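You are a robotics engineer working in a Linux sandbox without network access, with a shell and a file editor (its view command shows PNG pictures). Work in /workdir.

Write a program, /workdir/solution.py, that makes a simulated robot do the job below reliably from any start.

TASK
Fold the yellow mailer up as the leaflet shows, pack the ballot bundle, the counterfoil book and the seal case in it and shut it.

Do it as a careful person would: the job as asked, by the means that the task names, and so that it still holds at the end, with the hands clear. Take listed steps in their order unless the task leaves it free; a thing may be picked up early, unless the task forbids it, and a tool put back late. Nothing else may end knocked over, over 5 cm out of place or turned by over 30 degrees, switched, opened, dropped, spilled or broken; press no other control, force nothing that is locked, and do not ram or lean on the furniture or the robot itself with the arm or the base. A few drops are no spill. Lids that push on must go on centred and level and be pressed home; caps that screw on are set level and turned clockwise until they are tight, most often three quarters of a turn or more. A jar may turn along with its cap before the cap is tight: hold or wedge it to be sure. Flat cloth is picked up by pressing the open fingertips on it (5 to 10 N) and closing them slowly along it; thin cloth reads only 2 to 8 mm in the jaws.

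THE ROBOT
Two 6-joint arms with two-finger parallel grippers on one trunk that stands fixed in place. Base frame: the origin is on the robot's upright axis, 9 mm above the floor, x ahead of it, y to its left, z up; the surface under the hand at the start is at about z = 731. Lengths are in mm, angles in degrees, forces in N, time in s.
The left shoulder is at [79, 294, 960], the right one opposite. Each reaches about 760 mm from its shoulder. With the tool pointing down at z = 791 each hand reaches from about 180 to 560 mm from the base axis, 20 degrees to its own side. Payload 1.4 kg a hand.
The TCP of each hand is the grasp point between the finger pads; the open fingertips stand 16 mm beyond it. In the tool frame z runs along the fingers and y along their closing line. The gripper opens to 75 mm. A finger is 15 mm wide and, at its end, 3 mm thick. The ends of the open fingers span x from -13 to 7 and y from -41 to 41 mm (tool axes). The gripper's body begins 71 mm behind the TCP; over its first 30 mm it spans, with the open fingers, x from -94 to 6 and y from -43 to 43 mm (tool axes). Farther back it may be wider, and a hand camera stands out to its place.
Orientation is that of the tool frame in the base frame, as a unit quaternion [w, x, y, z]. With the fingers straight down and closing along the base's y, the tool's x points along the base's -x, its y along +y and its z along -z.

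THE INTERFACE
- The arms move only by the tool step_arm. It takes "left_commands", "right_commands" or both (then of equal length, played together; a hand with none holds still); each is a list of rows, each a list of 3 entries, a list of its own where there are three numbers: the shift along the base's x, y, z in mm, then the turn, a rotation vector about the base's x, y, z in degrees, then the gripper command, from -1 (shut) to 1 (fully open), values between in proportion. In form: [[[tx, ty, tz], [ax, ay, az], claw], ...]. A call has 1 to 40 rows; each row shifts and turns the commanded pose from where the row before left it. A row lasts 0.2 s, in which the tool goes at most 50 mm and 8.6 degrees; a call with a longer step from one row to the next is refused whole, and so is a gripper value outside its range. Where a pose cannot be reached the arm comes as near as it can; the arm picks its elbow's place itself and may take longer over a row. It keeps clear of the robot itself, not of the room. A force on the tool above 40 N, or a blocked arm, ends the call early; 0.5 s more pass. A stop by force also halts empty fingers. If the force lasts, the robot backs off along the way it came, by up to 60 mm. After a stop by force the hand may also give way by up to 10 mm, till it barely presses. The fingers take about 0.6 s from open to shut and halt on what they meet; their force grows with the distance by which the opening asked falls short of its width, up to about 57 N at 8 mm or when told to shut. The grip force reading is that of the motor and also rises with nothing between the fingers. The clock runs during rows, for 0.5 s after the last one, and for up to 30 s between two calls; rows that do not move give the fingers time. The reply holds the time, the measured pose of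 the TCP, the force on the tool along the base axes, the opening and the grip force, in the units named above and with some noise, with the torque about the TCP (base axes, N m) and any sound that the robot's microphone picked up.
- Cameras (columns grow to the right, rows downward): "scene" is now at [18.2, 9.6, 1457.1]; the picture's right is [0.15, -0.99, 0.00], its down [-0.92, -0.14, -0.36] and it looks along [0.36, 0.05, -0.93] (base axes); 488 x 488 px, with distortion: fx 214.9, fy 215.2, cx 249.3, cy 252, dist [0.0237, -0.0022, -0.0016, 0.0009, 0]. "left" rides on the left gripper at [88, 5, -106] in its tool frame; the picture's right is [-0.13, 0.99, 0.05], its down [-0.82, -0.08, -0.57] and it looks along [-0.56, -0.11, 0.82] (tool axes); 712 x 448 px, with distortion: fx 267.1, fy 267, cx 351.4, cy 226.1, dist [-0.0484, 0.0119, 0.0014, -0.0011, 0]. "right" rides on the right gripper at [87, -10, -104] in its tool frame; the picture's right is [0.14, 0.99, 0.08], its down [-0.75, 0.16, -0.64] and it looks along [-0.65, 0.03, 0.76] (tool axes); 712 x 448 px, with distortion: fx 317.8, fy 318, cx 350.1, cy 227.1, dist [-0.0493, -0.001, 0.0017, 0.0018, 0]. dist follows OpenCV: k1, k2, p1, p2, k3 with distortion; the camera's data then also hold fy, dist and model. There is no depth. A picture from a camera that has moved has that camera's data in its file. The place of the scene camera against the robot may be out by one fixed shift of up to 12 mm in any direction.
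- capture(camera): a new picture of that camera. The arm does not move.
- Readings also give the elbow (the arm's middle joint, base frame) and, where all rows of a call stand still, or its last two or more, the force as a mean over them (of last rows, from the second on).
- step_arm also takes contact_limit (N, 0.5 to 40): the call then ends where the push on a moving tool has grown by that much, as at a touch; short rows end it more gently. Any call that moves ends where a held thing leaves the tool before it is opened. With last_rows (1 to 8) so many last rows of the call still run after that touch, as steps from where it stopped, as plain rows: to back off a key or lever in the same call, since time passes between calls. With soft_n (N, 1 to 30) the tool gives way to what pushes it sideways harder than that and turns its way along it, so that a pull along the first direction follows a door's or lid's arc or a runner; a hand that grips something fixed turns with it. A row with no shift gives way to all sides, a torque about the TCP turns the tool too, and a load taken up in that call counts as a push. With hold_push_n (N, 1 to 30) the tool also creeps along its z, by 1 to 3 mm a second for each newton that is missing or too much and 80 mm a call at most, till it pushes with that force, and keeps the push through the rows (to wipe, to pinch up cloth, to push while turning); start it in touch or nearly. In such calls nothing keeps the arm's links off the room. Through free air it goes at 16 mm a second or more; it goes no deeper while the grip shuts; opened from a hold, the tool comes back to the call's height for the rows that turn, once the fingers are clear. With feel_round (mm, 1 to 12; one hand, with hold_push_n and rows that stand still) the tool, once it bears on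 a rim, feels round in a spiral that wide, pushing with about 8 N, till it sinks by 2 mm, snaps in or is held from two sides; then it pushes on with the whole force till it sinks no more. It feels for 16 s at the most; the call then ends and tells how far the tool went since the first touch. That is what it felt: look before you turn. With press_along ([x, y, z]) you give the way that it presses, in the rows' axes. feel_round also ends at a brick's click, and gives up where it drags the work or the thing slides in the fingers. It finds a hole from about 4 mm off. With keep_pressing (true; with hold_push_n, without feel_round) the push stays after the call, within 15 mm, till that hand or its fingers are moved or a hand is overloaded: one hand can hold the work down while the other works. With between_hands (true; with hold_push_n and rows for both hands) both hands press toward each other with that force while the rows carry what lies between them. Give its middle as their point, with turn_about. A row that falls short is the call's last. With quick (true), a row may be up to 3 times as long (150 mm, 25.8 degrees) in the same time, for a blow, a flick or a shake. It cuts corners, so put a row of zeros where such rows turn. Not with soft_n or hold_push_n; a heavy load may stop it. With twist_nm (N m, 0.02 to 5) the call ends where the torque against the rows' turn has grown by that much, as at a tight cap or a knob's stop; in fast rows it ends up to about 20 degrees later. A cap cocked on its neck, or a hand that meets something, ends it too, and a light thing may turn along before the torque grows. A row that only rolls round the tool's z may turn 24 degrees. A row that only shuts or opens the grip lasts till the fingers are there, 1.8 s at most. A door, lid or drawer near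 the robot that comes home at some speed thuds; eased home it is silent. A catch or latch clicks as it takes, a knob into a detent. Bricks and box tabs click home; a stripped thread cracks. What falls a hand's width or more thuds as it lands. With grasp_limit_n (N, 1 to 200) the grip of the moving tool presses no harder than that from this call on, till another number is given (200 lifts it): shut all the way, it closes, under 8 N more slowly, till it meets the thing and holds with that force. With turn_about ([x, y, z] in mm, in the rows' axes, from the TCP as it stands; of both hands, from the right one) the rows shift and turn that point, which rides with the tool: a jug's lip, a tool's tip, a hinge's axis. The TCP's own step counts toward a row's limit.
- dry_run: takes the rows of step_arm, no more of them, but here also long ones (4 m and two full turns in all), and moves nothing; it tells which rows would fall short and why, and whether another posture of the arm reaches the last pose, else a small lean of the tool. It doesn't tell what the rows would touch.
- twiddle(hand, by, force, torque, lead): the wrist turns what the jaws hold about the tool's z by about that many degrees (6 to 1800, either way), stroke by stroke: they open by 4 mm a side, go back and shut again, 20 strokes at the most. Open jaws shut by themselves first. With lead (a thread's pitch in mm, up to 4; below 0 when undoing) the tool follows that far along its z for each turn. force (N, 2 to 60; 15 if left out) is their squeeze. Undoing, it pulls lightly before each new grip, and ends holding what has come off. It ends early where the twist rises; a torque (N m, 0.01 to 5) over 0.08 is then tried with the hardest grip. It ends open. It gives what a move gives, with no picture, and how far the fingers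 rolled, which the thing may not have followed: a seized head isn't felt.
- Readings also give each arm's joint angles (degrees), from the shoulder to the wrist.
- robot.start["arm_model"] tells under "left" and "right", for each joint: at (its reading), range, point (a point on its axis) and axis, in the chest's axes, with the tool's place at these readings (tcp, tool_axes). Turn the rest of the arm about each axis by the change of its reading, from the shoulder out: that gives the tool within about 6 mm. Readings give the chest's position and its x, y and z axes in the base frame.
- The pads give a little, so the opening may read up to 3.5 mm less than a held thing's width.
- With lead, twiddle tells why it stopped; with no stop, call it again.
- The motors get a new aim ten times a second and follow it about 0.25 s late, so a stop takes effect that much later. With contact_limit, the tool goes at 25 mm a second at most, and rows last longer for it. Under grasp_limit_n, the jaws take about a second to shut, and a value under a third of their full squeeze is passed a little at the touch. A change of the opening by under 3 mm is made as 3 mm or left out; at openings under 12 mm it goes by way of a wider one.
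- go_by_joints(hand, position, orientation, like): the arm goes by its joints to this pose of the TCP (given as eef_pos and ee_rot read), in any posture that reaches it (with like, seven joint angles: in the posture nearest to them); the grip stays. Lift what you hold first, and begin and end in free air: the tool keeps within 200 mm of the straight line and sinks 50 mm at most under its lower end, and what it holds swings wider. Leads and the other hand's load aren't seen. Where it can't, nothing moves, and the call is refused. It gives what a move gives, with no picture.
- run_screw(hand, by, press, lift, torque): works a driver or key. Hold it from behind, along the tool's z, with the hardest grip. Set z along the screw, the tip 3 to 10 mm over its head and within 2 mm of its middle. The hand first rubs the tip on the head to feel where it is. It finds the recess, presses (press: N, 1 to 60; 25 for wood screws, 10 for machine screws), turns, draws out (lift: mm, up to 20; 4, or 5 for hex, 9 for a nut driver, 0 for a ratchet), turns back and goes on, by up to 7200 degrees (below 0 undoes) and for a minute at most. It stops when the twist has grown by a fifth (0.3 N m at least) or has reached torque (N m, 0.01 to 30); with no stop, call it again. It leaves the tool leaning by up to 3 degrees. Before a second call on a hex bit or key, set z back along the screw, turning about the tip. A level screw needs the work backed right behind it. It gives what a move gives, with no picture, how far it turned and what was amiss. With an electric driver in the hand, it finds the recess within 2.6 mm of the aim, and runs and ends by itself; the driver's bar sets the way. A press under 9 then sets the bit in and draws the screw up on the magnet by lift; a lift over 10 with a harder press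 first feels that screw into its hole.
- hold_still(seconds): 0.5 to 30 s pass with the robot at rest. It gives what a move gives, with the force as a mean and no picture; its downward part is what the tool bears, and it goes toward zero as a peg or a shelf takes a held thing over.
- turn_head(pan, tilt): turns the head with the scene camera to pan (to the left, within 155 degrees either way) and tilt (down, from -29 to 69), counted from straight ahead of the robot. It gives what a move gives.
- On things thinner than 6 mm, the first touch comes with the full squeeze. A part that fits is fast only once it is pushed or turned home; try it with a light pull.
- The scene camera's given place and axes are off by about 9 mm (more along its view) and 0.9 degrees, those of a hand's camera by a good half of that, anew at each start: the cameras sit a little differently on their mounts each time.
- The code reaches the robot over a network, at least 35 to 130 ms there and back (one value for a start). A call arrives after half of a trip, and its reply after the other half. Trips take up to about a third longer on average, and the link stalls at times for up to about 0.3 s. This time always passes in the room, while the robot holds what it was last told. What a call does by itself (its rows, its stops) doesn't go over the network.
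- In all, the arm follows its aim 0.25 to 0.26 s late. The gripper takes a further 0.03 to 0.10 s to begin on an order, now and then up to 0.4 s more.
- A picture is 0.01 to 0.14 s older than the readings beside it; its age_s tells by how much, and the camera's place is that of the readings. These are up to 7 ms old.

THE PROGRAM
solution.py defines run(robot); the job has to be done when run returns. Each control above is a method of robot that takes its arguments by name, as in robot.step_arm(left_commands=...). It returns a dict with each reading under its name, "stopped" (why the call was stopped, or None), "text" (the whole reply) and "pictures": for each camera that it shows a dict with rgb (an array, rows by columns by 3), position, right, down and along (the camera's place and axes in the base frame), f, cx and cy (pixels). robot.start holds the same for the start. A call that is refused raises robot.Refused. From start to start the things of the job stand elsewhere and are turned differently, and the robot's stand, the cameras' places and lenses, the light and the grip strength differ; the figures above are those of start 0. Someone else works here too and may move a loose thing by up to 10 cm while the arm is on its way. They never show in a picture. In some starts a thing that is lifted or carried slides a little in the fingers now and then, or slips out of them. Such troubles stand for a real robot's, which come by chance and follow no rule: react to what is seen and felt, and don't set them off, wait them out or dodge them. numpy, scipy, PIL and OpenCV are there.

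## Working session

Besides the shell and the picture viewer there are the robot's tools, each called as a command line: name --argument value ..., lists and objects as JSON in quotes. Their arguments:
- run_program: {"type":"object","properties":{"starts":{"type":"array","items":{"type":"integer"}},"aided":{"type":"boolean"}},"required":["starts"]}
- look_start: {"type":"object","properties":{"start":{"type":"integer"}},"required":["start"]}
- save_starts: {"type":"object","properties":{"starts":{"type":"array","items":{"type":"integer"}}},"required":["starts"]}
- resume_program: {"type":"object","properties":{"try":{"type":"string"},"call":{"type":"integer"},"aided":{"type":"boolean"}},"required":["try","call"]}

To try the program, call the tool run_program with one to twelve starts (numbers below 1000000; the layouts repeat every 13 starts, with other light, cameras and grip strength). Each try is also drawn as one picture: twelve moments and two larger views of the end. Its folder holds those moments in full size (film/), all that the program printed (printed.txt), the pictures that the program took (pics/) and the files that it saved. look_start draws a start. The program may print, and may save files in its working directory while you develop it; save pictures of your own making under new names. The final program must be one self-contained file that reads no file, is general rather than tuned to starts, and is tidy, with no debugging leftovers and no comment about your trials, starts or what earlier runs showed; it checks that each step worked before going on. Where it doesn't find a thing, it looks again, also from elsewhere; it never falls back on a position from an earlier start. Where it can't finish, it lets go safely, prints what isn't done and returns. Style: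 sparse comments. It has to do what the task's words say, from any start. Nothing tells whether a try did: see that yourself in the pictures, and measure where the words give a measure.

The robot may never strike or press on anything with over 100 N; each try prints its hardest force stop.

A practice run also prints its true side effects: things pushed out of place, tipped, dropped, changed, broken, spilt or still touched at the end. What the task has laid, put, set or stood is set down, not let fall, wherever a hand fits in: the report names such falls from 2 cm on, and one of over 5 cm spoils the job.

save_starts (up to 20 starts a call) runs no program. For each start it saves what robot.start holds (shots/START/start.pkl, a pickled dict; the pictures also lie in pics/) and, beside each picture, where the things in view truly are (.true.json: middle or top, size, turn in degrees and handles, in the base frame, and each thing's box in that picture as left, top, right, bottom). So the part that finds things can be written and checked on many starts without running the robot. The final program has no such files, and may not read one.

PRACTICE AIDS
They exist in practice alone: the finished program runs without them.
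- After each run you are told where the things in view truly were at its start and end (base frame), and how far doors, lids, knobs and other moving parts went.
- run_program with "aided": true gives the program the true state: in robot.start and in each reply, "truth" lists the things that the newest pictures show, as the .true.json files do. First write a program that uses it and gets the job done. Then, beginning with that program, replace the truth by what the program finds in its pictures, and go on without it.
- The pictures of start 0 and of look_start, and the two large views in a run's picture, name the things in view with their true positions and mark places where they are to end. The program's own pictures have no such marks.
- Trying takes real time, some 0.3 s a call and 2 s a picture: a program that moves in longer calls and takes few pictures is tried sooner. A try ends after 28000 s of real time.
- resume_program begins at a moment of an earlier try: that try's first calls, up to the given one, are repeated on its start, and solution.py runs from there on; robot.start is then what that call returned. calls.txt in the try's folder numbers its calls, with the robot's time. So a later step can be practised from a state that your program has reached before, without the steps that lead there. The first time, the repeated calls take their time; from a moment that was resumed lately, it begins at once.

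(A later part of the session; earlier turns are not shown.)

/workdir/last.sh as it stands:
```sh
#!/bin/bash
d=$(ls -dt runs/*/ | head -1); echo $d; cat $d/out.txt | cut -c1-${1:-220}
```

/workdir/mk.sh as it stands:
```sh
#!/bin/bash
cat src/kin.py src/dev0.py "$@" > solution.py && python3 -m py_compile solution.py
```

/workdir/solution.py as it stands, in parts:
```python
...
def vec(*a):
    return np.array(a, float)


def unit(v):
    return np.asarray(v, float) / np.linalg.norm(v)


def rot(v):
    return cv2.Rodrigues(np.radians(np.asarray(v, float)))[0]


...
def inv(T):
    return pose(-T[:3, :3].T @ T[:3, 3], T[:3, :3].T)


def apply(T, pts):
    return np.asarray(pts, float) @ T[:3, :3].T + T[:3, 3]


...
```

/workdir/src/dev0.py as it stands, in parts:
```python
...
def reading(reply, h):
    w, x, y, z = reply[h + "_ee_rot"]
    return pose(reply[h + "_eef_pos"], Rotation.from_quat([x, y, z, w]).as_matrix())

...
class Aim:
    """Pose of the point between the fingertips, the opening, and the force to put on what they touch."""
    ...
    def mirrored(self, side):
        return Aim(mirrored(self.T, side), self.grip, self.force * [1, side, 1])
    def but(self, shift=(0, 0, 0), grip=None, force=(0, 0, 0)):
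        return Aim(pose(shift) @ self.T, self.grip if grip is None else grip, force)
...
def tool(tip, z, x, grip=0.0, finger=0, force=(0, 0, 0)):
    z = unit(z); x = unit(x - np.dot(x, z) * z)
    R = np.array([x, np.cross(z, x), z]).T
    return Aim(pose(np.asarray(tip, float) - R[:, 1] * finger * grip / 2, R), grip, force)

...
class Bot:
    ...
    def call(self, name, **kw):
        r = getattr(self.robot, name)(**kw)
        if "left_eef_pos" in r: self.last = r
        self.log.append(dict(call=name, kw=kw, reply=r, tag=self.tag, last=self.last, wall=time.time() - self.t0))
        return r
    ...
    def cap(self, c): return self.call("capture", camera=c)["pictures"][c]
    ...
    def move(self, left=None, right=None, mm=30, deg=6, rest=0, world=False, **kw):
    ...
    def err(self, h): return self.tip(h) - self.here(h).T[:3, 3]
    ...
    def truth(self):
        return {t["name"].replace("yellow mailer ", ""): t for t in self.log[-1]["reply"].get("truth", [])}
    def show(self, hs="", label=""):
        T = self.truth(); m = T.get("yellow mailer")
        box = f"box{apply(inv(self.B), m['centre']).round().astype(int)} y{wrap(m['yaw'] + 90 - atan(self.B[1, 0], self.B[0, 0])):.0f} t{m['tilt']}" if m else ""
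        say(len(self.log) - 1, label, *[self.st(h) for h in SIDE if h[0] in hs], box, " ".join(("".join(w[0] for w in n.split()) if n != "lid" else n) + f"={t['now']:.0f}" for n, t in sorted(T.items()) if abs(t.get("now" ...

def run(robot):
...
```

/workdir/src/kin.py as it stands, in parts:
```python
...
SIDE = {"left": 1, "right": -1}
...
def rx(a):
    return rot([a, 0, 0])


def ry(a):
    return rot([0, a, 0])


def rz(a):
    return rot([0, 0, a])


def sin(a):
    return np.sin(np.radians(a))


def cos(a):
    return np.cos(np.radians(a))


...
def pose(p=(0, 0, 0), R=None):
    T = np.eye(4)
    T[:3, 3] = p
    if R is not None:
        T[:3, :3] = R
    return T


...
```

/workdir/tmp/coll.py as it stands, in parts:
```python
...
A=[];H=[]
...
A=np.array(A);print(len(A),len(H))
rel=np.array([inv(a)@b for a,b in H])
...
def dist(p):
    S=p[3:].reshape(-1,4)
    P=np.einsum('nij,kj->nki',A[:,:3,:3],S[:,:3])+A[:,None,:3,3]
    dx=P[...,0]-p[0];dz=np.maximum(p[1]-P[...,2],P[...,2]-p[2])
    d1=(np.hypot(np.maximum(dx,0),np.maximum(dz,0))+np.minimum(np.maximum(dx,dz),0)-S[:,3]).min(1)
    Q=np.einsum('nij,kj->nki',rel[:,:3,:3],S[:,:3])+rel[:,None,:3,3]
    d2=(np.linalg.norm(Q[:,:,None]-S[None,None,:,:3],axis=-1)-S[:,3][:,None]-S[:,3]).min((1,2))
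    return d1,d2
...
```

run_program --starts '[0]' --aided true

```text
start 0: the program ran to its end; ended at 180 s after 35 calls; force stops 0; side effects: returns is still touched; picture: runs/018_start0/film.png
truly, at the start (base frame, mm): yellow mailer middle [376.0, -17.0, 733.0], turned -98.0 degrees; ballot bundle middle [529.0, 334.0, 739.0], turned 98.0 degrees; yellow mailer inside top [380.0, -18.0, 734.0], turned -98.0 degrees; counterfoil book middle [549.0, -268.0, 739.0], turned 46.0 degrees; seal case middle [283.0, 393.0, 739.0], turned 85.0 degrees; yellow mailer left inner wall middle [406.0, 205.0, 733.0], turned to 0.0 degrees (shut 90.0, open 0.0); yellow mailer left wall top middle [401.0, 166.0, 733.0], turned to 0.0 degrees (shut 90.0, open 0.0); yellow mailer left front ear middle [294.0, 130.0, 733.0], turned to -0.0 degrees (shut 90.0, open 0.0); yellow mailer left outer wall middle [396.0, 126.0, 733.0], turned to 0.0 degrees (shut 90.0, open 0.0); yellow mailer left back ear middle [495.0, 103.0, 733.0], turned to 0.0 degrees (shut 90.0, open 0.0); yellow mailer front wall middle [275.0, -4.0, 733.0], turned to 0.0 degrees (shut 90.0, open 0.0); yellow mailer right inner wall middle [347.0, -240.0, 733.0], turned to 0.0 degrees (shut 90.0, open 0.0); yellow mailer right wall top middle [352.0, -201.0, 733.0], turned to 0.0 degrees (shut 90.0, open 0.0); yellow mailer back wall middle [479.0, -31.0, 733.0], turned to 0.0 degrees (shut 90.0, open 0.0); yellow mailer left lid wing middle [596.0, 79.0, 733.0], turned to 0.0 degrees (shut 90.0, open 0.0); yellow mailer right outer wall middle [357.0, -161.0, 733.0], turned to -0.0 degrees (shut 90.0, open 0.0)
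truly, at the end (base frame, mm): yellow mailer middle [385.0, -17.0, 733.0], turned -98.0 degrees; ballot bundle middle [529.0, 334.0, 739.0], turned 98.0 degrees; yellow mailer inside top [389.0, -18.0, 734.0], turned -98.0 degrees; counterfoil book middle [549.0, -268.0, 739.0], turned 46.0 degrees; seal case middle [283.0, 393.0, 739.0], turned 85.0 degrees; yellow mailer right outer wall middle [365.0, -161.0, 733.0], turned to 0.0 degrees (shut 90.0, open 0.0); yellow mailer left front ear middle [302.0, 130.0, 733.0], turned to 0.0 degrees (shut 90.0, open 0.0); yellow mailer right back ear middle [468.0, -164.0, 733.0], turned to 0.0 degrees (shut 90.0, open 0.0); yellow mailer right wall top middle [360.0, -200.0, 733.0], turned to 0.0 degrees (shut 90.0, open 0.0); yellow mailer front wall middle [283.0, -3.0, 733.0], turned to -0.0 degrees (shut 90.0, open 0.0); yellow mailer back wall middle [487.0, -31.0, 733.0], turned to 0.0 degrees (shut 90.0, open 0.0); yellow mailer right inner wall middle [355.0, -239.0, 733.0], turned to 0.0 degrees (shut 90.0, open 0.0); yellow mailer right front ear middle [266.0, -137.0, 733.0], turned to 0.0 degrees (shut 90.0, open 0.0); yellow mailer left outer wall middle [404.0, 127.0, 733.0], turned to -0.0 degrees (shut 90.0, open 0.0); yellow mailer right lid wing middle [571.0, -168.0, 733.0], turned to 0.0 degrees (shut 90.0, open 0.0); yellow mailer left wall top middle [409.0, 166.0, 733.0], turned to 0.0 degrees (shut 90.0, open 0.0)
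truly, parts that move: yellow mailer left inner wall turns from 90 (shut) to 0 (open) degrees: 0 at the start, 0 to 0 on the way, -0 at the end; yellow mailer left wall top turns from 90 (shut) to 0 (open) degrees: 0 at the start, 0 to 0 on the way, 0 at the end; yellow mailer left front ear turns from 90 (shut) to 0 (open) degrees: -0 at the start, -0 to -0 on the way, 0 at the end; yellow mailer left outer wall turns from 90 (shut) to 0 (open) degrees: 0 at the start, 0 to 0 on the way, -0 at the end; yellow mailer left back ear turns from 90 (shut) to 0 (open) degrees: 0 at the start, 0 to 0 on the way, 0 at the end; yellow mailer front wall turns from 90 (shut) to 0 (open) degrees: 0 at the start, 0 to 0 on the way, -0 at the end; yellow mailer right inner wall turns from 90 (shut) to 0 (open) degrees: 0 at the start, 0 to 0 on the way, 0 at the end; yellow mailer right wall top turns from 90 (shut) to 0 (open) degrees: 0 at the start, 0 to 0 on the way, 0 at the end
```

```bash
cd /workdir; ./last.sh
```

```text
runs/018_start0/
5  l[-151.    36.6   -1.7] e[-2.   1.6  8.3] F[-2  0 11] r[11.2 12.8  3.3] e[-3.8 -2.2  1.3] F[ 0 -2 17] box[1 0 0] y-0 t0 
6  l[-138.2   35.9   -0.8] e[3.8 0.9 0.9] F[-10   0   4] box[1 0 0] y-0 t0 
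7  l[-92.8  17.9  24.1] e[ 47.6 -17.1  13.3] F[ 1  0 -1] box[8 0 0] y-0 t0 
8  l[-98.9  24.9  40.1] e[ 33.  -10.1   5.8] F[-1  0 -1] box[8 0 0] y-0 t0 
9  l[-91.6  32.3  59.8] e[13.9 -2.7 -0.8] F[-2  2  0] box[8 0 0] y-0 t0 
12  l[-72.3  69.2  53.5] e[-0.3 -0.8 -1.5] F[ 0 -1 -1] box[8 0 0] y-0 t0 
13  l[-72.3  69.2  53.5] e[-0.3 -0.8 -1.5] F[ 1 -1  0] r[ 37.4 -85.6   1.7] e[-7.6 -5.6 -0.3] F[-1 -2 19] box[7 1 0] y-0 t0 
14 (90, 0) l[-72.4  70.5  51.2] e[-1.4  0.5 -3.6] F[-2  0  0] box[8 2 0] y-0 t0 
15 rest box[8 2 0] y-0 t0 
16 (90, 20) l[-71.9  70.1  51. ] e[-0.9  0.1 -3.8] F[-1  1  0] box[8 2 0] y-0 t0 
18 rest box[8 2 0] y-0 t0 
19 (120, 0) l[-44.8  70.6  44.7] e[-1.9  0.6 -3.5] F[-2  1  0] box[8 2 0] y-0 t0 
20 rest box[8 2 0] y-0 t0 
21 (120, 20) l[-43.4  71.8  44.5] e[-0.5  1.8 -3.7] F[-2  1  0] box[8 2 0] y-0 t0 
23 rest box[8 2 0] y-0 t0 
24 (145, 0) l[-24.8  71.1  29.8] e[-0.8  1.1 -2.8] F[-2  0  0] box[8 2 0] y-0 t0 
25 rest box[8 2 0] y-0 t0 
26 (145, 20) l[-25.4  71.6  29.5] e[-1.3  1.6 -3.1] F[-2  1  0] box[8 2 0] y-0 t0 
28 rest box[8 2 0] y-0 t0 
29 (170, 0) l[-13.6  71.4   8.5] e[-0.5  1.4 -2.3] F[-2  1  0] box[8 2 0] y-0 t0 
30 rest box[8 2 0] y-0 t0 
31 (170, 20) l[-13.7  72.3   6.4] e[-0.6  2.3 -4.5] F[-2  1  1] box[8 2 0] y-0 t0 
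33 rest box[8 2 0] y-0 t0 
35  box[8 2 0] y-0 t0 
wall 227
```

```bash
cd /workdir; python3 - <<'EOF'
import pickle
L=pickle.load(open('runs/018_start0/log.pkl','rb'))
for t in L[-1]['reply']['truth'][:8]: print(t)
print(L[6]['reply']['text'])
EOF
cat >> src/dev0.py <<'EOF'

def locate(b):
    T = b.truth(); m = T["yellow mailer"]
    b.B = pose([*m["centre"][:2], b.B[2, 3]], rz(m["yaw"] + 90))
EOF
cat > exp/e6.py <<'EOF'
def main(b):
    b.B=pose([376.4,-17.4,732.7],rz(-7.6))
    P=lambda z,f=0:tool([0,150,z],[0,-0.1,-1],[-1,0,0],force=[0,0,-f])
    both=lambda As,**k:b.move(left=As,right=[A.mirrored(-1) for A in As],**k)
    both([P(60),P(10)]);both([P(2,5)],mm=4);b.show('lr')
    b.B=pose([410,0,732.7])
    both([P(2,5)],mm=5,deg=1.5);b.show('lr','slid')
    both([P(2),P(60)],mm=10); b.cap('scene');b.show('lr');locate(b)
    H=lambda z,f=0,u=10,v=15,g=0:tool([u,v,z],[0.15,0.8,-1],[-0.3,-1,0],force=[-g,0,-f])
    b.move(left=P(60).but([-100,50,0]),right=[H(50),H(10)]);b.move(right=H(2,20),mm=5)
    Lf=lambda u,z,f=(0,0,0),t=15,v=25,g=16:tool([u,v,z],[sin(t),-0.05,-cos(t)],[0,1,0],g,-1,f)
    for t,f in((15,8),(15,12),(30,8),(30,12),(5,12)):
        b.move(left=[Lf(-149,60,t=t),Lf(-149,15,t=t)])
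        b.move(left=Lf(-149,-10,t=t),mm=4); b.show('lr',(t,f))
        z0=-10+b.err('left')[2]
        b.move(left=[Lf(-149,z0,[0,0,-1.5],t),Lf(-140,z0,[2,0,-1.5],t),Lf(-139,z0,[f,0,-1.5],t)],right=[H(2,20),H(2,20),H(2,20,g=f/2)],mm=4); b.show('lr')
        for aa in((0,3),(6,),(10,),(20,30),(40,50,60)):
            b.move(left=[Lf(-66.5-72*cos(a),72*sin(a)+z0,ry(a)@[f*(1-a/120),0,min(a/5,2)],t) for a in aa],mm=3); b.show('l')
            if b.err('left')[0]>20: break
        else: break
        b.move(left=Lf(-149,60),right=H(2,20)); locate(b)
    else: return
    b.cap('left');b.cap('right')
    b.move(left=[Lf(-85,58,v=45,g=8),Lf(-72,55,v=70,g=0,t=5)],right=H(2,20),mm=5); b.show('l')
    b.move(right=[H(2,0),H(15),H(15,0,45,-80),H(2,12,45,-80)],mm=10); b.show('lr')
    arc=lambda a,r=55:Lf(-66.5-r*cos(a)-4.5*sin(a),r*sin(a)-1.5*cos(a)+z0+1.5,t=0,v=70,g=0)
    K=lambda u,z:Lf(u,z,v=70,g=0)
    def free(label):
        b.move(left=[arc(a) for a in np.linspace(top,90,4)]+[K(-100,40),K(-148,15)],mm=12); b.show('',label)
    for top,hold in((90,0),(90,20),(120,0),(120,20),(145,0),(145,20),(170,0),(170,20)):
        b.move(left=[K(-143,15),K(-125,35),K(-100,50)]+[arc(a) for a in np.linspace(90,top,5)],mm=8); b.show('l',(top,hold))
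        if hold: b.call('hold_still',seconds=hold)
        free('rest')
    b.cap('left');b.cap('scene'); b.show()
EOF
./mk.sh exp/e6.py
```

```text
{'name': 'yellow mailer', 'centre': [385.0, -17.0, 733.0], 'size': [216.0, 133.0, 3.0], 'yaw': -98.0, 'tilt': 0, 'foot_top_z': [731.0, 734.0]}
{'name': 'ballot bundle', 'centre': [529.0, 334.0, 739.0], 'size': [90.0, 54.0, 16.0], 'yaw': 98.0, 'tilt': 0, 'foot_top_z': [731.0, 747.0]}
{'name': 'yellow mailer inside', 'top': [389.0, -18.0, 734.0], 'size': [172.0, 106.0], 'yaw': -98.0}
{'name': 'counterfoil book', 'centre': [549.0, -268.0, 739.0], 'size': [90.0, 46.0, 16.0], 'yaw': 46.0, 'tilt': 0, 'foot_top_z': [731.0, 747.0]}
{'name': 'seal case', 'centre': [283.0, 393.0, 739.0], 'size': [75.0, 48.0, 16.0], 'yaw': 85.0, 'tilt': 0, 'foot_top_z': [731.0, 747.0]}
{'name': 'yellow mailer right outer wall', 'centre': [365.0, -161.0, 733.0], 'moves': 'turns', 'axis': [-0.99, 0.13, 0.0], 'pivot': [370.0, -124.0, 733.0], 'now': 0.0, 'shut_open': [90.0, 0.0]}
{'name': 'yellow mailer left front ear', 'centre': [302.0, 130.0, 733.0], 'handles': [[309.0, 154.0, 733.0]], 'moves': 'turns', 'axis': [0.99, -0.13, 0.0], 'pivot': [296.0, 101.0, 733.0], 'now': 0.0, 'shut_open': [90.0, 0.0]}
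{'name': 'yellow mailer right back ear', 'centre': [468.0, -164.0, 733.0], 'handles': [[460.0, -188.0, 733.0]], 'moves': 'turns', 'axis': [-0.99, 0.13, 0.0], 'pivot': [474.0, -135.0, 733.0], 'now': 0.0, 'shut_open': [90.0, 0.0]}
t: 14.9
left_eef_pos: [241.7, 38.5, 749.5]
left_ee_rot: [0.067, 0.721, 0.688, -0.05]
left_ft_force: [-9.5, 1.5, 4.5]
left_ft_torque: [0.01, 0.07, -0.04]
left_opening: 0.0
left_finger_force: 43.5
left_joint angles: [57.6, 30.8, 0.0, 122.9, 17.7, 86.0, -34.7]
left_elbow: [143.0, 169.0, 1186.9]
right_eef_pos: [382.6, -11.7, 754.0]
right_ee_rot: [0.247, -0.513, 0.787, 0.24]
right_ft_force: [-1.0, -1.3, 17.1]
right_ft_torque: [0.02, 0.02, -0.02]
right_opening: 0.0
right_finger_force: 43.9
right_joint angles: [34.2, 38.0, 0.0, 116.9, -6.8, 63.8, -24.4]
right_elbow: [211.2, -196.9, 1167.9]
left joints allow a turn about the tool's z of: [80.0, 0.0]
chest position: [-0.4, 0.0, 960.0]
chest axes: [[1.0, 0.0, 0.0004], [0.0, 1.0, 0.0], [-0.0004, 0.0, 1.0]]
head pan, tilt: [8.5, 68.8]
```

run_program --starts '[0]' --aided true

```text
start 0: the program ran to its end; ended at 25 s after 13 calls; force stops 0; side effects: returns is still touched; picture: runs/019_start0/film.png
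truly, at the start (base frame, mm): yellow mailer middle [376.0, -17.0, 733.0], turned -98.0 degrees; ballot bundle middle [529.0, 334.0, 739.0], turned 98.0 degrees; yellow mailer inside top [380.0, -18.0, 734.0], turned -98.0 degrees; counterfoil book middle [549.0, -268.0, 739.0], turned 46.0 degrees; seal case middle [283.0, 393.0, 739.0], turned 85.0 degrees; yellow mailer left inner wall middle [406.0, 205.0, 733.0], turned to 0.0 degrees (shut 90.0, open 0.0); yellow mailer left wall top middle [401.0, 166.0, 733.0], turned to 0.0 degrees (shut 90.0, open 0.0); yellow mailer left front ear middle [294.0, 130.0, 733.0], turned to -0.0 degrees (shut 90.0, open 0.0); yellow mailer left outer wall middle [396.0, 126.0, 733.0], turned to 0.0 degrees (shut 90.0, open 0.0); yellow mailer left back ear middle [495.0, 103.0, 733.0], turned to 0.0 degrees (shut 90.0, open 0.0); yellow mailer front wall middle [275.0, -4.0, 733.0], turned to 0.0 degrees (shut 90.0, open 0.0); yellow mailer right inner wall middle [347.0, -240.0, 733.0], turned to 0.0 degrees (shut 90.0, open 0.0); yellow mailer right wall top middle [352.0, -201.0, 733.0], turned to 0.0 degrees (shut 90.0, open 0.0); yellow mailer back wall middle [479.0, -31.0, 733.0], turned to 0.0 degrees (shut 90.0, open 0.0); yellow mailer left lid wing middle [596.0, 79.0, 733.0], turned to 0.0 degrees (shut 90.0, open 0.0); yellow mailer right outer wall middle [357.0, -161.0, 733.0], turned to -0.0 degrees (shut 90.0, open 0.0)
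truly, at the end (base frame, mm): yellow mailer middle [397.0, -7.0, 733.0], turned -94.0 degrees; ballot bundle middle [529.0, 334.0, 739.0], turned 98.0 degrees; yellow mailer inside top [401.0, -7.0, 734.0], turned -94.0 degrees; counterfoil book middle [549.0, -268.0, 739.0], turned 46.0 degrees; seal case middle [283.0, 393.0, 739.0], turned 85.0 degrees; yellow mailer front wall middle [294.0, 0.0, 733.0], turned to 0.0 degrees (shut 90.0, open 0.0); yellow mailer back wall middle [500.0, -14.0, 733.0], turned to 0.0 degrees (shut 90.0, open 0.0); yellow mailer left front ear middle [305.0, 135.0, 733.0], turned to 0.0 degrees (shut 90.0, open 0.0); yellow mailer left outer wall middle [407.0, 138.0, 733.0], turned to 0.0 degrees (shut 90.0, open 0.0); yellow mailer right outer wall middle [387.0, -152.0, 733.0], turned to 0.0 degrees (shut 90.0, open 0.0); yellow mailer left back ear middle [507.0, 121.0, 733.0], turned to 0.0 degrees (shut 90.0, open 0.0); yellow mailer right back ear middle [489.0, -149.0, 733.0], turned to 0.0 degrees (shut 90.0, open 0.0); yellow mailer right front ear middle [286.0, -135.0, 733.0], turned to 0.0 degrees (shut 90.0, open 0.0); yellow mailer left wall top middle [409.0, 177.0, 733.0], turned to 0.0 degrees (shut 90.0, open 0.0); yellow mailer right wall top middle [384.0, -191.0, 733.0], turned to 0.1 degrees (shut 90.0, open 0.0); yellow mailer lid middle [601.0, -21.0, 733.0], turned to -0.0 degrees (shut 90.0, open 0.0)
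truly, parts that move: yellow mailer left inner wall turns from 90 (shut) to 0 (open) degrees: 0 at the start, 0 to 0 on the way, 0 at the end; yellow mailer left wall top turns from 90 (shut) to 0 (open) degrees: 0 at the start, 0 to 0 on the way, 0 at the end; yellow mailer left front ear turns from 90 (shut) to 0 (open) degrees: -0 at the start, -0 to -0 on the way, 0 at the end; yellow mailer left outer wall turns from 90 (shut) to 0 (open) degrees: 0 at the start, 0 to 0 on the way, 0 at the end; yellow mailer left back ear turns from 90 (shut) to 0 (open) degrees: 0 at the start, 0 to 0 on the way, 0 at the end; yellow mailer front wall turns from 90 (shut) to 0 (open) degrees: 0 at the start, 0 to 0 on the way, 0 at the end; yellow mailer right inner wall turns from 90 (shut) to 0 (open) degrees: 0 at the start, 0 to 0 on the way, 0 at the end; yellow mailer right wall top turns from 90 (shut) to 0 (open) degrees: 0 at the start, 0 to 0.1 on the way, 0.1 at the end
```

```bash
cd /workdir; ./last.sh
```

```text
runs/019_start0/
2  l[ -5.1 151.4  -2.2] e[-5.1  1.4 -4.2] F[-1  2  5] r[  -6.3 -153.    -0.9] e[-6.3 -3.  -2.9] F[-2 -2  8] box[0 0 0] y-0 t0 
3 slid l[ -8.5 145.8  -2.5] e[-8.5 -4.2 -4.5] F[-4 -1  5] r[ -31.2 -161.1   -1.1] e[-31.2 -11.1  -3.1] F[-4 -2  6] box[-18  -9   0] y-5 t0 
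5  l[ -0.8 148.5  59.5] e[-0.8 -1.5 -0.5] F[ 0 -1 -1] r[   0.3 -149.    60.4] e[0.3 1.  0.4] F[ 0  1 -1] box[-14  -7   0] y-4 t0 
9 (15, 8) l[-141.8   27.9    0.6] e[-0.5  2.9  8.6] F[-2  0 10] r[ 2.   9.4 -0.6] e[-8.  -5.6 -2.6] F[-2 -2 25] box[0 0 0] y0 t0 
  >> 10  ['stopped in row 9 (left hand): the arm was blocked (hand on something outside); the commanded pose is now the measured one']
13 HALT l[-131.4   26.2    1.7] e[0. 0. 0.] F[0 0 1] r[ 8.  15.3  6.8] e[0. 0. 0.] F[0 0 1] box[1 0 0] y0 t0 
wall 31
```

```bash
cd /workdir; cat > exp/e8.py <<'EOF'
def main(b):
    b.B=pose([376.4,-17.4,732.7],rz(-7.6))
    both=lambda As,**k:b.move(left=As,right=[A.mirrored(-1) for A in As],**k)
    for u in (-96,96):
        Lf=lambda v,z,t=45,f=(0,0,0):tool([u,v,z],[0.15*(u>0),-sin(t),-cos(t)],[-1,0,0],20,1,f)
        if u<0: Lf=lambda v,z,t=45,f=(0,0,0):tool([u,v,z],[-.1,-sin(t),-cos(t)],[-1,0,0],20,1,f)
        arc=lambda a,r=48:Lf(105+r*cos(a)+2*sin(a),r*sin(a)-3*cos(a),45-max(0,a-45)*.15)
        both([Lf(175,90),Lf(175,15)])
        both([Lf(175,-8)],mm=4); b.show('lr')
        z0={h:-8+b.err(h)[2] for h in SIDE}
        def two(As,**k): b.move(**{h:[Aim(pose([0,0,z0[h]])@A.T,A.grip,A.force).mirrored(s) for A in As] for h,s in SIDE.items()},**k)
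        two([Lf(175,0,45,[0,0,-1]),Lf(167,0,45,[0,-2,-1]),Lf(166,0,45,[0,-8,-1])],mm=4); b.show('lr')
        for aa in((0,5),(10,),(20,),(30,40)):
            two([Lf(105+61*cos(a),61*sin(a),45,rx(a)@[0,-8*(1-a/40),0.5]) for a in aa],mm=3); b.show('lr')
        b.cap('left');b.cap('right');b.cap('scene')
        prev=40
        for top,hold,fl,fr in (((90,0,0,0),(90,20,0,0),(130,0,0,0),(130,20,0,0),(150,0,0,0),(150,20,0,0),(165,0,0,0),(165,20,0,0)) if u<0 else ((175,0,3,15),(175,5,3,15),(175,20,3,15),(175,20,20,25))):
            both([arc(a) for a in np.linspace(prev,top,8)],mm=8)
            if fl: b.move(left=Lf(60,5,25,[0,0,-fl]),right=Lf(60,5,25,[0,0,-fr]).mirrored(-1),mm=5)
            b.show('lr',(top,hold))
            if hold: b.call('hold_still',seconds=hold)
            prev=20
            both([arc(a,52) for a in np.linspace(top,prev,6)],mm=15); b.show('','back')
        both([Lf(178,20),Lf(178,90)])
    b.cap('left');b.cap('scene'); b.show()
EOF
./mk.sh exp/e8.py
```

```text
(no output)
```

run_program --starts '[0]' --aided true

```text
start 0: the program ran to its end; ended at 4 s after 4 calls; force stops 0; side effects: none; picture: runs/020_start0/film.png
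truly, at the start (base frame, mm): yellow mailer middle [376.0, -17.0, 733.0], turned -98.0 degrees; ballot bundle middle [529.0, 334.0, 739.0], turned 98.0 degrees; yellow mailer inside top [380.0, -18.0, 734.0], turned -98.0 degrees; counterfoil book middle [549.0, -268.0, 739.0], turned 46.0 degrees; seal case middle [283.0, 393.0, 739.0], turned 85.0 degrees; yellow mailer left inner wall middle [406.0, 205.0, 733.0], turned to 0.0 degrees (shut 90.0, open 0.0); yellow mailer left wall top middle [401.0, 166.0, 733.0], turned to 0.0 degrees (shut 90.0, open 0.0); yellow mailer left front ear middle [294.0, 130.0, 733.0], turned to -0.0 degrees (shut 90.0, open 0.0); yellow mailer left outer wall middle [396.0, 126.0, 733.0], turned to 0.0 degrees (shut 90.0, open 0.0); yellow mailer left back ear middle [495.0, 103.0, 733.0], turned to 0.0 degrees (shut 90.0, open 0.0); yellow mailer front wall middle [275.0, -4.0, 733.0], turned to 0.0 degrees (shut 90.0, open 0.0); yellow mailer right inner wall middle [347.0, -240.0, 733.0], turned to 0.0 degrees (shut 90.0, open 0.0); yellow mailer right wall top middle [352.0, -201.0, 733.0], turned to 0.0 degrees (shut 90.0, open 0.0); yellow mailer back wall middle [479.0, -31.0, 733.0], turned to 0.0 degrees (shut 90.0, open 0.0); yellow mailer left lid wing middle [596.0, 79.0, 733.0], turned to 0.0 degrees (shut 90.0, open 0.0); yellow mailer right outer wall middle [357.0, -161.0, 733.0], turned to -0.0 degrees (shut 90.0, open 0.0)
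truly, at the end (base frame, mm): yellow mailer middle [376.0, -17.0, 733.0], turned -98.0 degrees; ballot bundle middle [529.0, 334.0, 739.0], turned 98.0 degrees; yellow mailer inside top [380.0, -18.0, 734.0], turned -98.0 degrees; counterfoil book middle [549.0, -268.0, 739.0], turned 46.0 degrees; seal case middle [283.0, 393.0, 739.0], turned 85.0 degrees; yellow mailer left front ear middle [294.0, 130.0, 733.0], turned to -0.0 degrees (shut 90.0, open 0.0); yellow mailer right front ear middle [258.0, -138.0, 733.0], turned to -0.0 degrees (shut 90.0, open 0.0); yellow mailer left wall top middle [401.0, 166.0, 733.0], turned to 0.0 degrees (shut 90.0, open 0.0); yellow mailer left outer wall middle [396.0, 126.0, 733.0], turned to 0.0 degrees (shut 90.0, open 0.0); yellow mailer right wall top middle [352.0, -201.0, 733.0], turned to 0.0 degrees (shut 90.0, open 0.0); yellow mailer left inner wall middle [406.0, 205.0, 733.0], turned to 0.0 degrees (shut 90.0, open 0.0); yellow mailer right outer wall middle [357.0, -161.0, 733.0], turned to -0.0 degrees (shut 90.0, open 0.0); yellow mailer right inner wall middle [347.0, -240.0, 733.0], turned to 0.0 degrees (shut 90.0, open 0.0); yellow mailer front wall middle [275.0, -4.0, 733.0], turned to 0.0 degrees (shut 90.0, open 0.0); yellow mailer left back ear middle [495.0, 103.0, 733.0], turned to 0.0 degrees (shut 90.0, open 0.0); yellow mailer right back ear middle [459.0, -165.0, 733.0], turned to -0.0 degrees (shut 90.0, open 0.0)
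truly, parts that move: yellow mailer left inner wall turns from 90 (shut) to 0 (open) degrees: 0 at the start, 0 to 0 on the way, 0 at the end; yellow mailer left wall top turns from 90 (shut) to 0 (open) degrees: 0 at the start, 0 to 0 on the way, 0 at the end; yellow mailer left front ear turns from 90 (shut) to 0 (open) degrees: -0 at the start, -0 to -0 on the way, -0 at the end; yellow mailer left outer wall turns from 90 (shut) to 0 (open) degrees: 0 at the start, 0 to 0 on the way, 0 at the end; yellow mailer left back ear turns from 90 (shut) to 0 (open) degrees: 0 at the start, 0 to 0 on the way, 0 at the end; yellow mailer front wall turns from 90 (shut) to 0 (open) degrees: 0 at the start, 0 to 0 on the way, 0 at the end; yellow mailer right inner wall turns from 90 (shut) to 0 (open) degrees: 0 at the start, 0 to 0 on the way, 0 at the end; yellow mailer right wall top turns from 90 (shut) to 0 (open) degrees: 0 at the start, 0 to 0 on the way, 0 at the end
```

```bash
cd /workdir; ./last.sh
```

```text
runs/020_start0/
  >> 1  ["right hand out of reach, approached as far as the arm can: row 14 (row 14: the arm would meet the robot's body; short by 7.0 mm and 0.0 degrees)"]
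4 HALT l[-96.9 169.2  46.3] e[0. 0. 0.] F[1 0 0] r[ -99.9 -169.4   52.8] e[0. 0. 0.] F[-1 -1  0] box[0 0 0] y-0 t0 
wall 4
```

```bash
cd /workdir; cat > tmp/coll2.py <<'EOF'
src=open('tmp/coll.py').read();exec(src[:src.index('S0=[[')])
from scipy.spatial import cKDTree
def edges(lo,hi,n=7):
    P=[]
    c=np.array([lo,hi],float)
    for ax in range(3):
        for i in(0,1):
            for j in(0,1):
                p=np.zeros((n,3));p[:,ax]=np.linspace(c[0,ax],c[1,ax],n);p[:,(ax+1)%3]=c[i,(ax+1)%3];p[:,(ax+2)%3]=c[j,(ax+2)%3];P.append(p)
    return np.vstack(P)
def cloud(p):
    bx0,bx1,by,bz0,bz1,fy,fx,fz,cx0,cx1,cy,cz0,cz1,mr,mz,ty=p
    P=[edges([bx0,-by,bz0],[bx1,by,bz1]),edges([cx0,-cy,cz0],[cx1,cy,cz1],4),edges([-44-mr,-mr,-101],[-44+mr,mr,mz]),np.linspace([0,0,-110],[88,0,-110],6)]
    for s in(1,-1):
        P+=[np.linspace([3,s*ty,16],[6,s*fy,fz],8),np.linspace([-7,s*ty,16],[fx,s*fy,fz],8),np.linspace([6,s*fy,fz],[fx,s*fy,fz],6)]
    return np.vstack(P)
def dist(p):
    C=cloud(p[4:])
    P=np.einsum('nij,kj->nki',A[:,:3,:3],C)+A[:,None,:3,3]
    dx=P[...,0]-p[0];dz=np.maximum(p[1]-P[...,2],P[...,2]-p[2])
    d1=(np.hypot(np.maximum(dx,0),np.maximum(dz,0))+np.minimum(np.maximum(dx,dz),0)).min(1)-p[3]
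    Q=np.einsum('nij,kj->nki',rel[:,:3,:3],C)+rel[:,None,:3,3]
    d2=cKDTree(C).query(Q)[0].min(1)-p[3]
    return d1,d2
p0=np.r_[148,800,850,10,-94,6,45,-71,-101,60,-60,-60,65,105,22,-90,-125,28,-200,41.]
sg=np.r_[20,50,50,10,np.ones(16)*10]
p=least_squares(lambda p:np.r_[np.r_[dist(p)]/4,(p-p0)/sg],p0,loss='soft_l1',max_nfev=25,diff_step=1e-3).x
print(p)
for d in dist(p): print(np.percentile(d,[0,1,5,25,50,75,95,99,100]))
d1,d2=dist(p)
for i in np.argsort(-abs(d1))[:12]: print(round(d1[i]),A[i][:3,3],'z',A[i][:3,2]*10,'x',A[i][:3,0]*10)
EOF
python3 tmp/coll2.py
```

```text
497 537
[ 147.  800.  850.    5. -104.    6.   54.  -63. -117.   76.  -95.  -59.   63.  104.   22.  -99. -138.   28. -225.   54.]
[-26. -20. -12.  -4.  -0.   3.  10.  16.  30.]
[-4. -4. -3. -1. -0.  1. 11. 33. 40.]
30 [324.  60. 717.] z [ 8.  5. -2.] x [-0.  4.  9.]
-26 [285. -28. 775.] z [ 6. -4. -7.] x [6. 8. 0.]
-23 [278. -50. 755.] z [ 4. -4. -8.] x [ 7.  7. -0.]
23 [390. -99. 707.] z [ 9. -3. -2.] x [-1.  4. -9.]
-22 [305. 177. 767.] z [ 8.  5. -3.] x [-5.  8.  3.]
-21 [291.  92. 741.] z [ 7.  6. -2.] x [-7.  6. -4.]
-21 [245. -40. 706.] z [ 1. -3. -9.] x [ 6.  8. -2.]
-19 [331.  89. 757.] z [ 9.  2. -4.] x [-4.  7. -6.]
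19 [384. -22. 724.] z [10.  2. -2.] x [-2.  9. -3.]
-18 [232.  -1. 707.] z [-1.  4. -9.] x [7. 7. 2.]
18 [377. -72. 717.] z [ 9.  1. -3.] x [-1. 10.  0.]
-18 [252. 120. 704.] z [  0.  -0. -10.] x [9. 4. 0.]
```

```bash
cd /workdir; cat > fake.py <<'EOF'
# offline check of solution.py: reach, self-collision and table clearance with an ideal robot
import sys,pickle,numpy as np
from scipy.spatial import cKDTree
exec(open('solution.py').read())
def edges(lo,hi,n=7):
    P=[];c=np.array([lo,hi],float)
    for ax in range(3):
        for i in(0,1):
            for j in(0,1):
                p=np.zeros((n,3));p[:,ax]=np.linspace(c[0,ax],c[1,ax],n);p[:,(ax+1)%3]=c[i,(ax+1)%3];p[:,(ax+2)%3]=c[j,(ax+2)%3];P.append(p)
    return np.vstack(P)
def cloud(p):
    bx0,bx1,by,bz0,bz1,fy,fx,fz,cx0,cx1,cy,cz0,cz1,mr,mz,ty=p
    P=[edges([bx0,-by,bz0],[bx1,by,bz1]),edges([cx0,-cy,cz0],[cx1,cy,cz1],4),edges([-44-mr,-mr,-101],[-44+mr,mr,mz]),np.linspace([0,0,-110],[88,0,-110],6)]
    for s in(1,-1): P+=[np.linspace([3,s*ty,16],[6,s*fy,fz],8),np.linspace([-7,s*ty,16],[fx,s*fy,fz],8),np.linspace([6,s*fy,fz],[fx,s*fy,fz],6)]
    return np.vstack(P)
CL=cloud([-104,6,54,-63,-117,76,-95,-59,63,104,22,-99,-138,28,-225,45]);TREE=cKDTree(CL)
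REAL=np.vstack([edges([-94,-45,-71],[6,45,-101]),edges([65,-22,-90],[105,22,-130])])
def plate(T):
    P=apply(T,CL);dx=P[:,0]-152;dz=np.maximum(800-P[:,2],P[:,2]-850)
    return (np.hypot(np.maximum(dx,0),np.maximum(dz,0))+np.minimum(np.maximum(dx,dz),0)).min()
def hands(A,B): return TREE.query(apply(inv(A)@B,CL))[0].min()-5
class Fake:
    Refused=ValueError
    def __init__(s,n=0):
        s.start=pickle.load(open(f'shots/{n}/start.pkl','rb'));s.T={h:reading(s.start,h) for h in SIDE};s.n=0;s.t=0
    def reply(s):
        r=dict(s.start,stopped=None,text='',truth=[],t=s.t);s.n+=1
        for h in SIDE:
            x,y,z,w=Rotation.from_matrix(s.T[h][:3,:3]).as_quat();r[h+'_ee_rot']=[w,x,y,z];r[h+'_eef_pos']=s.T[h][:3,3].copy()
        return r
    def step_arm(s,left_commands=None,right_commands=None,**kw):
        C={'left':left_commands,'right':right_commands};W={}
        for i in range(len(left_commands or right_commands)):
            s.t+=.2
            for h in SIDE:
                if C[h]:
                    s.T[h]=pose(s.T[h][:3,3]+C[h][i][0],rot(C[h][i][1])@s.T[h][:3,:3])
                    for k,v in((h+' plate',plate(s.T[h])),(h+' table',apply(s.T[h],REAL)[:,2].min()-731)): W[k]=min(W.get(k,999),v)
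            W['hands']=min(W.get('hands',999),hands(*s.T.values()))
        s.t+=.5
        w={k:round(v) for k,v in W.items() if v<12}
        if w: print('call',s.n+1,w)
        return s.reply()
    def hold_still(s,seconds): s.t+=seconds;return s.reply()
    def __getattr__(s,k): return lambda **kw:s.reply()
if __name__=='__main__':
    FAKE=True
    Bot.save=lambda s:None;Bot.err=lambda s,h:vec(0,0,6)
    f=Fake();run(f);print('\n'.join(l for l in _out if '!!' in l));print('time',round(f.t),'calls',f.n)
EOF
python3 - <<'EOF'
s=open('src/dev0.py').read()
s=s[:s.index('def locate')]
s+='''def locate(b):
    m = b.truth().get("yellow mailer")
    if m: b.B = pose([*m["centre"][:2], b.B[2, 3]], rz(m["yaw"] + 90))

def both(b, As, **k): return b.move(left=As, right=[A.mirrored(-1) for A in As], **k)

def slide(b, goal):
    P = lambda z, f=0: tool([0, 150, z], [0, -0.1, -1], [-1, 0, 0], force=[0, 0, -f])
    both(b, [P(60), P(10)]); both(b, [P(0, 2)], mm=4)
    push = {h: np.r_[unit((apply(goal, [0, 150 * s, 0]) - apply(b.B, [0, 150 * s, 0]))[:2]) * 2.3, -2] for h, s in SIDE.items()}
    b.B = goal
    b.move(**{h: P(0).mirrored(s).but(force=push[h]) for h, s in SIDE.items()}, mm=6, deg=2)
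    both(b, [P(1), P(60)], mm=15); b.show('lr', 'slid'); locate(b)
'''
open('src/dev0.py','w').write(s)
s=open('exp/e8.py').read()
s=s.replace("    both=lambda","    slide(b,pose([395,0,732.7]))\n    both=lambda").replace("0.15*(u>0)","0.25*(u>0)")
open('exp/e8.py','w').write(s)
EOF
./mk.sh exp/e8.py; python3 fake.py
```

```text
call 30 {'hands': 8}
call 31 {'hands': 2}
call 32 {'hands': 8}
call 34 {'hands': 2}
call 46 {'hands': 3}
call 47 {'hands': 9}
call 48 {'hands': -1}
call 49 {'hands': 3}
call 50 {'hands': 9}
call 52 {'hands': -1}
call 53 {'hands': 3}
call 54 {'hands': 9}
call 56 {'hands': -1}
call 57 {'hands': 3}
call 58 {'left table': 10, 'right table': -4, 'hands': 11}
call 60 {'right table': 2, 'hands': -1}

time 254 calls 63
```

```bash
cd /workdir; sed -i 's/a-45)\*.15)/a-45)*.06)/; s/Lf(60,5,25,/Lf(62,5,37,/g; s/(175,20,20,25)/(175,20,15,20)/' exp/e8.py; ./mk.sh exp/e8.py; python3 fake.py
```

```text
call 47 {'right table': 3}
call 48 {'right table': 8, 'hands': 6}
call 50 {'right table': 3}
call 52 {'right table': 8, 'hands': 6}
call 54 {'right table': 3}
call 56 {'right table': 8, 'hands': 6}
call 58 {'left table': 3, 'right table': -10}
call 60 {'left table': 7, 'right table': -4, 'hands': 6}

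time 253 calls 63
```

run_program --starts '[0]' --aided true

```text
start 0: the program ran to its end; ended at 262 s after 63 calls; force stops 0; side effects: none; picture: runs/021_start0/film.png
truly, at the start (base frame, mm): yellow mailer middle [376.0, -17.0, 733.0], turned -98.0 degrees; ballot bundle middle [529.0, 334.0, 739.0], turned 98.0 degrees; yellow mailer inside top [380.0, -18.0, 734.0], turned -98.0 degrees; counterfoil book middle [549.0, -268.0, 739.0], turned 46.0 degrees; seal case middle [283.0, 393.0, 739.0], turned 85.0 degrees; yellow mailer left inner wall middle [406.0, 205.0, 733.0], turned to 0.0 degrees (shut 90.0, open 0.0); yellow mailer left wall top middle [401.0, 166.0, 733.0], turned to 0.0 degrees (shut 90.0, open 0.0); yellow mailer left front ear middle [294.0, 130.0, 733.0], turned to -0.0 degrees (shut 90.0, open 0.0); yellow mailer left outer wall middle [396.0, 126.0, 733.0], turned to 0.0 degrees (shut 90.0, open 0.0); yellow mailer left back ear middle [495.0, 103.0, 733.0], turned to 0.0 degrees (shut 90.0, open 0.0); yellow mailer front wall middle [275.0, -4.0, 733.0], turned to 0.0 degrees (shut 90.0, open 0.0); yellow mailer right inner wall middle [347.0, -240.0, 733.0], turned to 0.0 degrees (shut 90.0, open 0.0); yellow mailer right wall top middle [352.0, -201.0, 733.0], turned to 0.0 degrees (shut 90.0, open 0.0); yellow mailer back wall middle [479.0, -31.0, 733.0], turned to 0.0 degrees (shut 90.0, open 0.0); yellow mailer left lid wing middle [596.0, 79.0, 733.0], turned to 0.0 degrees (shut 90.0, open 0.0); yellow mailer right outer wall middle [357.0, -161.0, 733.0], turned to -0.0 degrees (shut 90.0, open 0.0)
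truly, at the end (base frame, mm): yellow mailer middle [393.0, 3.0, 733.0], turned -93.0 degrees; ballot bundle middle [529.0, 334.0, 739.0], turned 98.0 degrees; yellow mailer inside top [397.0, 3.0, 734.0], turned -93.0 degrees; counterfoil book middle [549.0, -268.0, 739.0], turned 46.0 degrees; seal case middle [283.0, 393.0, 739.0], turned 85.0 degrees; yellow mailer left back ear middle [501.0, 133.0, 733.0], turned to 0.0 degrees (shut 90.0, open 0.0); yellow mailer right back ear middle [489.0, -137.0, 733.0], turned to 0.2 degrees (shut 90.0, open 0.0); yellow mailer right wall top middle [385.0, -182.0, 733.0], turned to 0.0 degrees (shut 90.0, open 0.0); yellow mailer left wall top middle [401.0, 187.0, 733.0], turned to 0.0 degrees (shut 90.0, open 0.0); yellow mailer right outer wall middle [387.0, -142.0, 733.0], turned to 0.0 degrees (shut 90.0, open 0.0); yellow mailer left outer wall middle [399.0, 148.0, 733.0], turned to 0.0 degrees (shut 90.0, open 0.0); yellow mailer right inner wall middle [383.0, -221.0, 733.0], turned to 0.0 degrees (shut 90.0, open 0.0); yellow mailer left inner wall middle [403.0, 227.0, 733.0], turned to -0.0 degrees (shut 90.0, open 0.0); yellow mailer left lid wing middle [603.0, 118.0, 733.0], turned to 0.0 degrees (shut 90.0, open 0.0); yellow mailer right lid wing middle [593.0, -131.0, 733.0], turned to 0.0 degrees (shut 90.0, open 0.0); yellow mailer back wall middle [496.0, -2.0, 733.0], turned to -0.0 degrees (shut 90.0, open 0.0)
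truly, parts that move: yellow mailer left inner wall turns from 90 (shut) to 0 (open) degrees: 0 at the start, 0 to 0 on the way, -0 at the end; yellow mailer left wall top turns from 90 (shut) to 0 (open) degrees: 0 at the start, 0 to 0 on the way, 0 at the end; yellow mailer left front ear turns from 90 (shut) to 0 (open) degrees: -0 at the start, -0 to -0 on the way, 0 at the end; yellow mailer left outer wall turns from 90 (shut) to 0 (open) degrees: 0 at the start, 0 to 0 on the way, 0 at the end; yellow mailer left back ear turns from 90 (shut) to 0 (open) degrees: 0 at the start, 0 to 0.4 on the way, 0 at the end; yellow mailer front wall turns from 90 (shut) to 0 (open) degrees: 0 at the start, 0 to 0 on the way, 0 at the end; yellow mailer right inner wall turns from 90 (shut) to 0 (open) degrees: 0 at the start, 0 to 0 on the way, 0 at the end; yellow mailer right wall top turns from 90 (shut) to 0 (open) degrees: 0 at the start, 0 to 0 on the way, 0 at the end
```

```bash
cd /workdir; ./last.sh
```

```text
runs/021_start0/
4 slid l[  0.1 151.6  60.5] e[0.1 1.6 0.5] F[ 1 -1 -1] r[  -0.4 -148.2   60.6] e[-0.4  1.8  0.6] F[ 1  1 -1] box[-2 -3  0] y-2 t0 
6  l[-100.3  167.7    5. ] e[-4.3 -0.2  5.9] F[-2  1  4] r[-101.  -167.7    4.4] e[-5.   0.2  5.3] F[-2 -1  6] box[0 0 0] y0 t0 
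7  l[-97.1 159.2   6.5] e[-1.1  0.3  1.5] F[ 1 10  0] r[ -96.4 -159.3    6. ] e[-0.4 -0.3  1.6] F[  1 -10  -1] box[0 0 0] y0 t0 
8  l[-100.   143.9   19.4] e[ -4.  -14.8   9. ] F[ 0  1 -1] r[-102.9 -145.8   18. ] e[-6.9 12.9  8.3] F[ 0  0 -1] box[0 0 0] y0 t0 
9  l[-100.6  142.5   25.4] e[ -4.6 -15.5   9.8] F[ 0  0 -2] r[ -99.7 -143.8   24.3] e[-3.7 14.2  9.3] F[ 1  0 -2] box[0 0 0] y0 t0 
10  l[-97.2 144.5  32.5] e[ -1.2 -10.8   6.7] F[ 2  0 -1] r[ -96.6 -144.7   31.8] e[-0.6 10.6  6.6] F[ 1  0 -2] box[0 0 0] y0 t0 
11  l[-97.2 141.1  47.2] e[-1.2 -3.5  3. ] F[ 0  1 -1] r[ -98.8 -141.    46.9] e[-2.8  3.6  3.3] F[ 1  0 -1] box[0 0 0] y0 t0 
15 (90, 0) l[-99.3  99.6  54.6] e[-3.3 -0.  -0.1] F[ 1  1 -2] r[-95.2 -99.5  55.2] e[0.8 0.1 0.5] F[ 0  0 -1] box[0 0 0] y0 t0 
16 back box[0 0 0] y0 t0 
17 (90, 20) l[-100.4   99.9   54.8] e[-4.4  0.3  0. ] F[1 0 0] r[-94.1 -98.3  56.7] e[1.9 1.4 2. ] F[-1  0 -1] box[0 0 0] y0 t0 
19 back box[0 0 0] y0 t0 
20 (130, 0) l[-96.7  68.9  44.4] e[-0.7  0.9 -0.7] F[-2  1  0] r[-97.3 -68.2  43.8] e[-1.3 -0.2 -1.4] F[-1 -1  1] box[0 0 0] y0 t0 
21 back box[0 0 0] y0 t0 
22 (130, 20) l[-98.1  67.3  43.3] e[-2.1 -0.7 -1.8] F[-1  0  1] r[-97.4 -69.   43.8] e[-1.4 -1.  -1.3] F[ 0 -2  1] box[0 0 0] y0 t0 
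24 back box[0 0 0] y0 t0 
25 (150, 0) l[-97.4  57.3  31.7] e[-1.4  0.7 -1.2] F[-2  1  0] r[-97.5 -58.8  31.3] e[-1.5 -2.2 -1.5] F[-1 -1  1] box[0 0 0] y0 t0 
26 back box[0 0 0] y0 t0 
27 (150, 20) l[-97.   57.1  31.9] e[-1.   0.5 -0.9] F[-1  0  1] r[-97.1 -57.   30.8] e[-1.1 -0.4 -2.1] F[ 0 -1  0] box[0 0 0] y0 t0 
29 back box[0 0 0] y0 t0 
30 (165, 0) l[-96.7  51.2  20.9] e[-0.7 -0.1 -0.5] F[-2  1  1] r[-97.9 -51.9  20.1] e[-1.9 -0.7 -1.4] F[-1 -1  1] box[0 0 0] y0 t0 
31 back box[0 0 0] y0 t0 
32 (165, 20) l[-94.7  51.6  20.8] e[ 1.3  0.3 -0.6] F[-2  1  1] r[-97.4 -53.1  20.1] e[-1.4 -1.8 -1.4] F[0 0 1] box[0 0 0] y0 t0 
34 back box[0 0 0] y0 t0 
37  l[ 91.3 168.2   4.6] e[-4.7  0.3  5.6] F[-4  1  6] r[  89.3 -169.1    3.6] e[-6.7 -1.2  4.6] F[-4 -1  6] box[0 0 0] y0 t0 
38  l[ 97.8 161.4   6.9] e[1.8 2.4 2.2] F[ 2 10  1] r[  92.9 -158.7    6.1] e[-3.1  0.2  2.5] F[ 1 -9  1] box[0 4 0] y0 t0 
39  l[ 96.9 160.4   7.6] e[ 0.9  1.8 -2.4] F[ 1  8 -2] r[  92.5 -160.     7.3] e[-3.5 -1.3 -1.7] F[ 2 -8 -1] box[0 4 0] y-1 t0 
40  l[ 86.  136.1  17.6] e[-10.  -21.9   2.3] F[ 2  1 -2] r[  84.4 -139.3   17.2] e[-11.6  18.7   3. ] F[ 1  0 -1] box[0 4 0] y-1 t0 
41  l[ 86.2 137.5  26. ] e[ -9.8 -17.7   0.5] F[ 0  0 -1] r[  84.6 -140.5   25.9] e[-11.4  14.7   1.4] F[ 2  0 -1] box[0 4 0] y-1 t0 
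42  l[ 91.4 141.3  43.3] e[-4.6 -3.3 -0.6] F[ 1  0 -1] r[  88.8 -142.9   41.4] e[-7.2  1.7 -1.4] F[ 2 -1 -2] box[0 4 0] y-1 t0 
47 (175, 0) l[97.  53.9  7.3] e[ 1.  -0.1 -3.7] F[ 1 -1  3] r[ 92.2 -56.1   2.8] e[-3.8 -2.1 -8.2] F[ 0  2 14] box[0 4 0] y-1 t0 
48 back box[0 5 0] y-1 t0 
50 (175, 5) l[96.4 54.   6.8] e[ 0.4 -0.  -4.2] F[ 0 -1  3] r[ 92.8 -56.    2.8] e[-3.2 -2.  -8.2] F[ 1  0 17] box[0 4 0] y-1 t0 
52 back box[0 5 0] y-1 t0 
54 (175, 20) l[96.3 53.3  7.4] e[ 0.3 -0.7 -3.6] F[ 1 -1  3] r[ 92.8 -55.7   2.9] e[-3.2 -1.7 -8.1] F[ 0  0 16] box[0 5 0] y-1 t0 
56 back box[0 6 0] y-1 t0 
58 (175, 20) l[94.9 55.9  3.2] e[-1.1  1.9 -7.8] F[ 0 -1 14] r[ 90.5 -58.1   0.2] e[ -5.5  -4.1 -10.8] F[ 1  2 21] box[0 6 0] y-1 t0 
60 back box[0 6 0] y-1 t0 
63  box[0 6 0] y-1 t0 
wall 200
```

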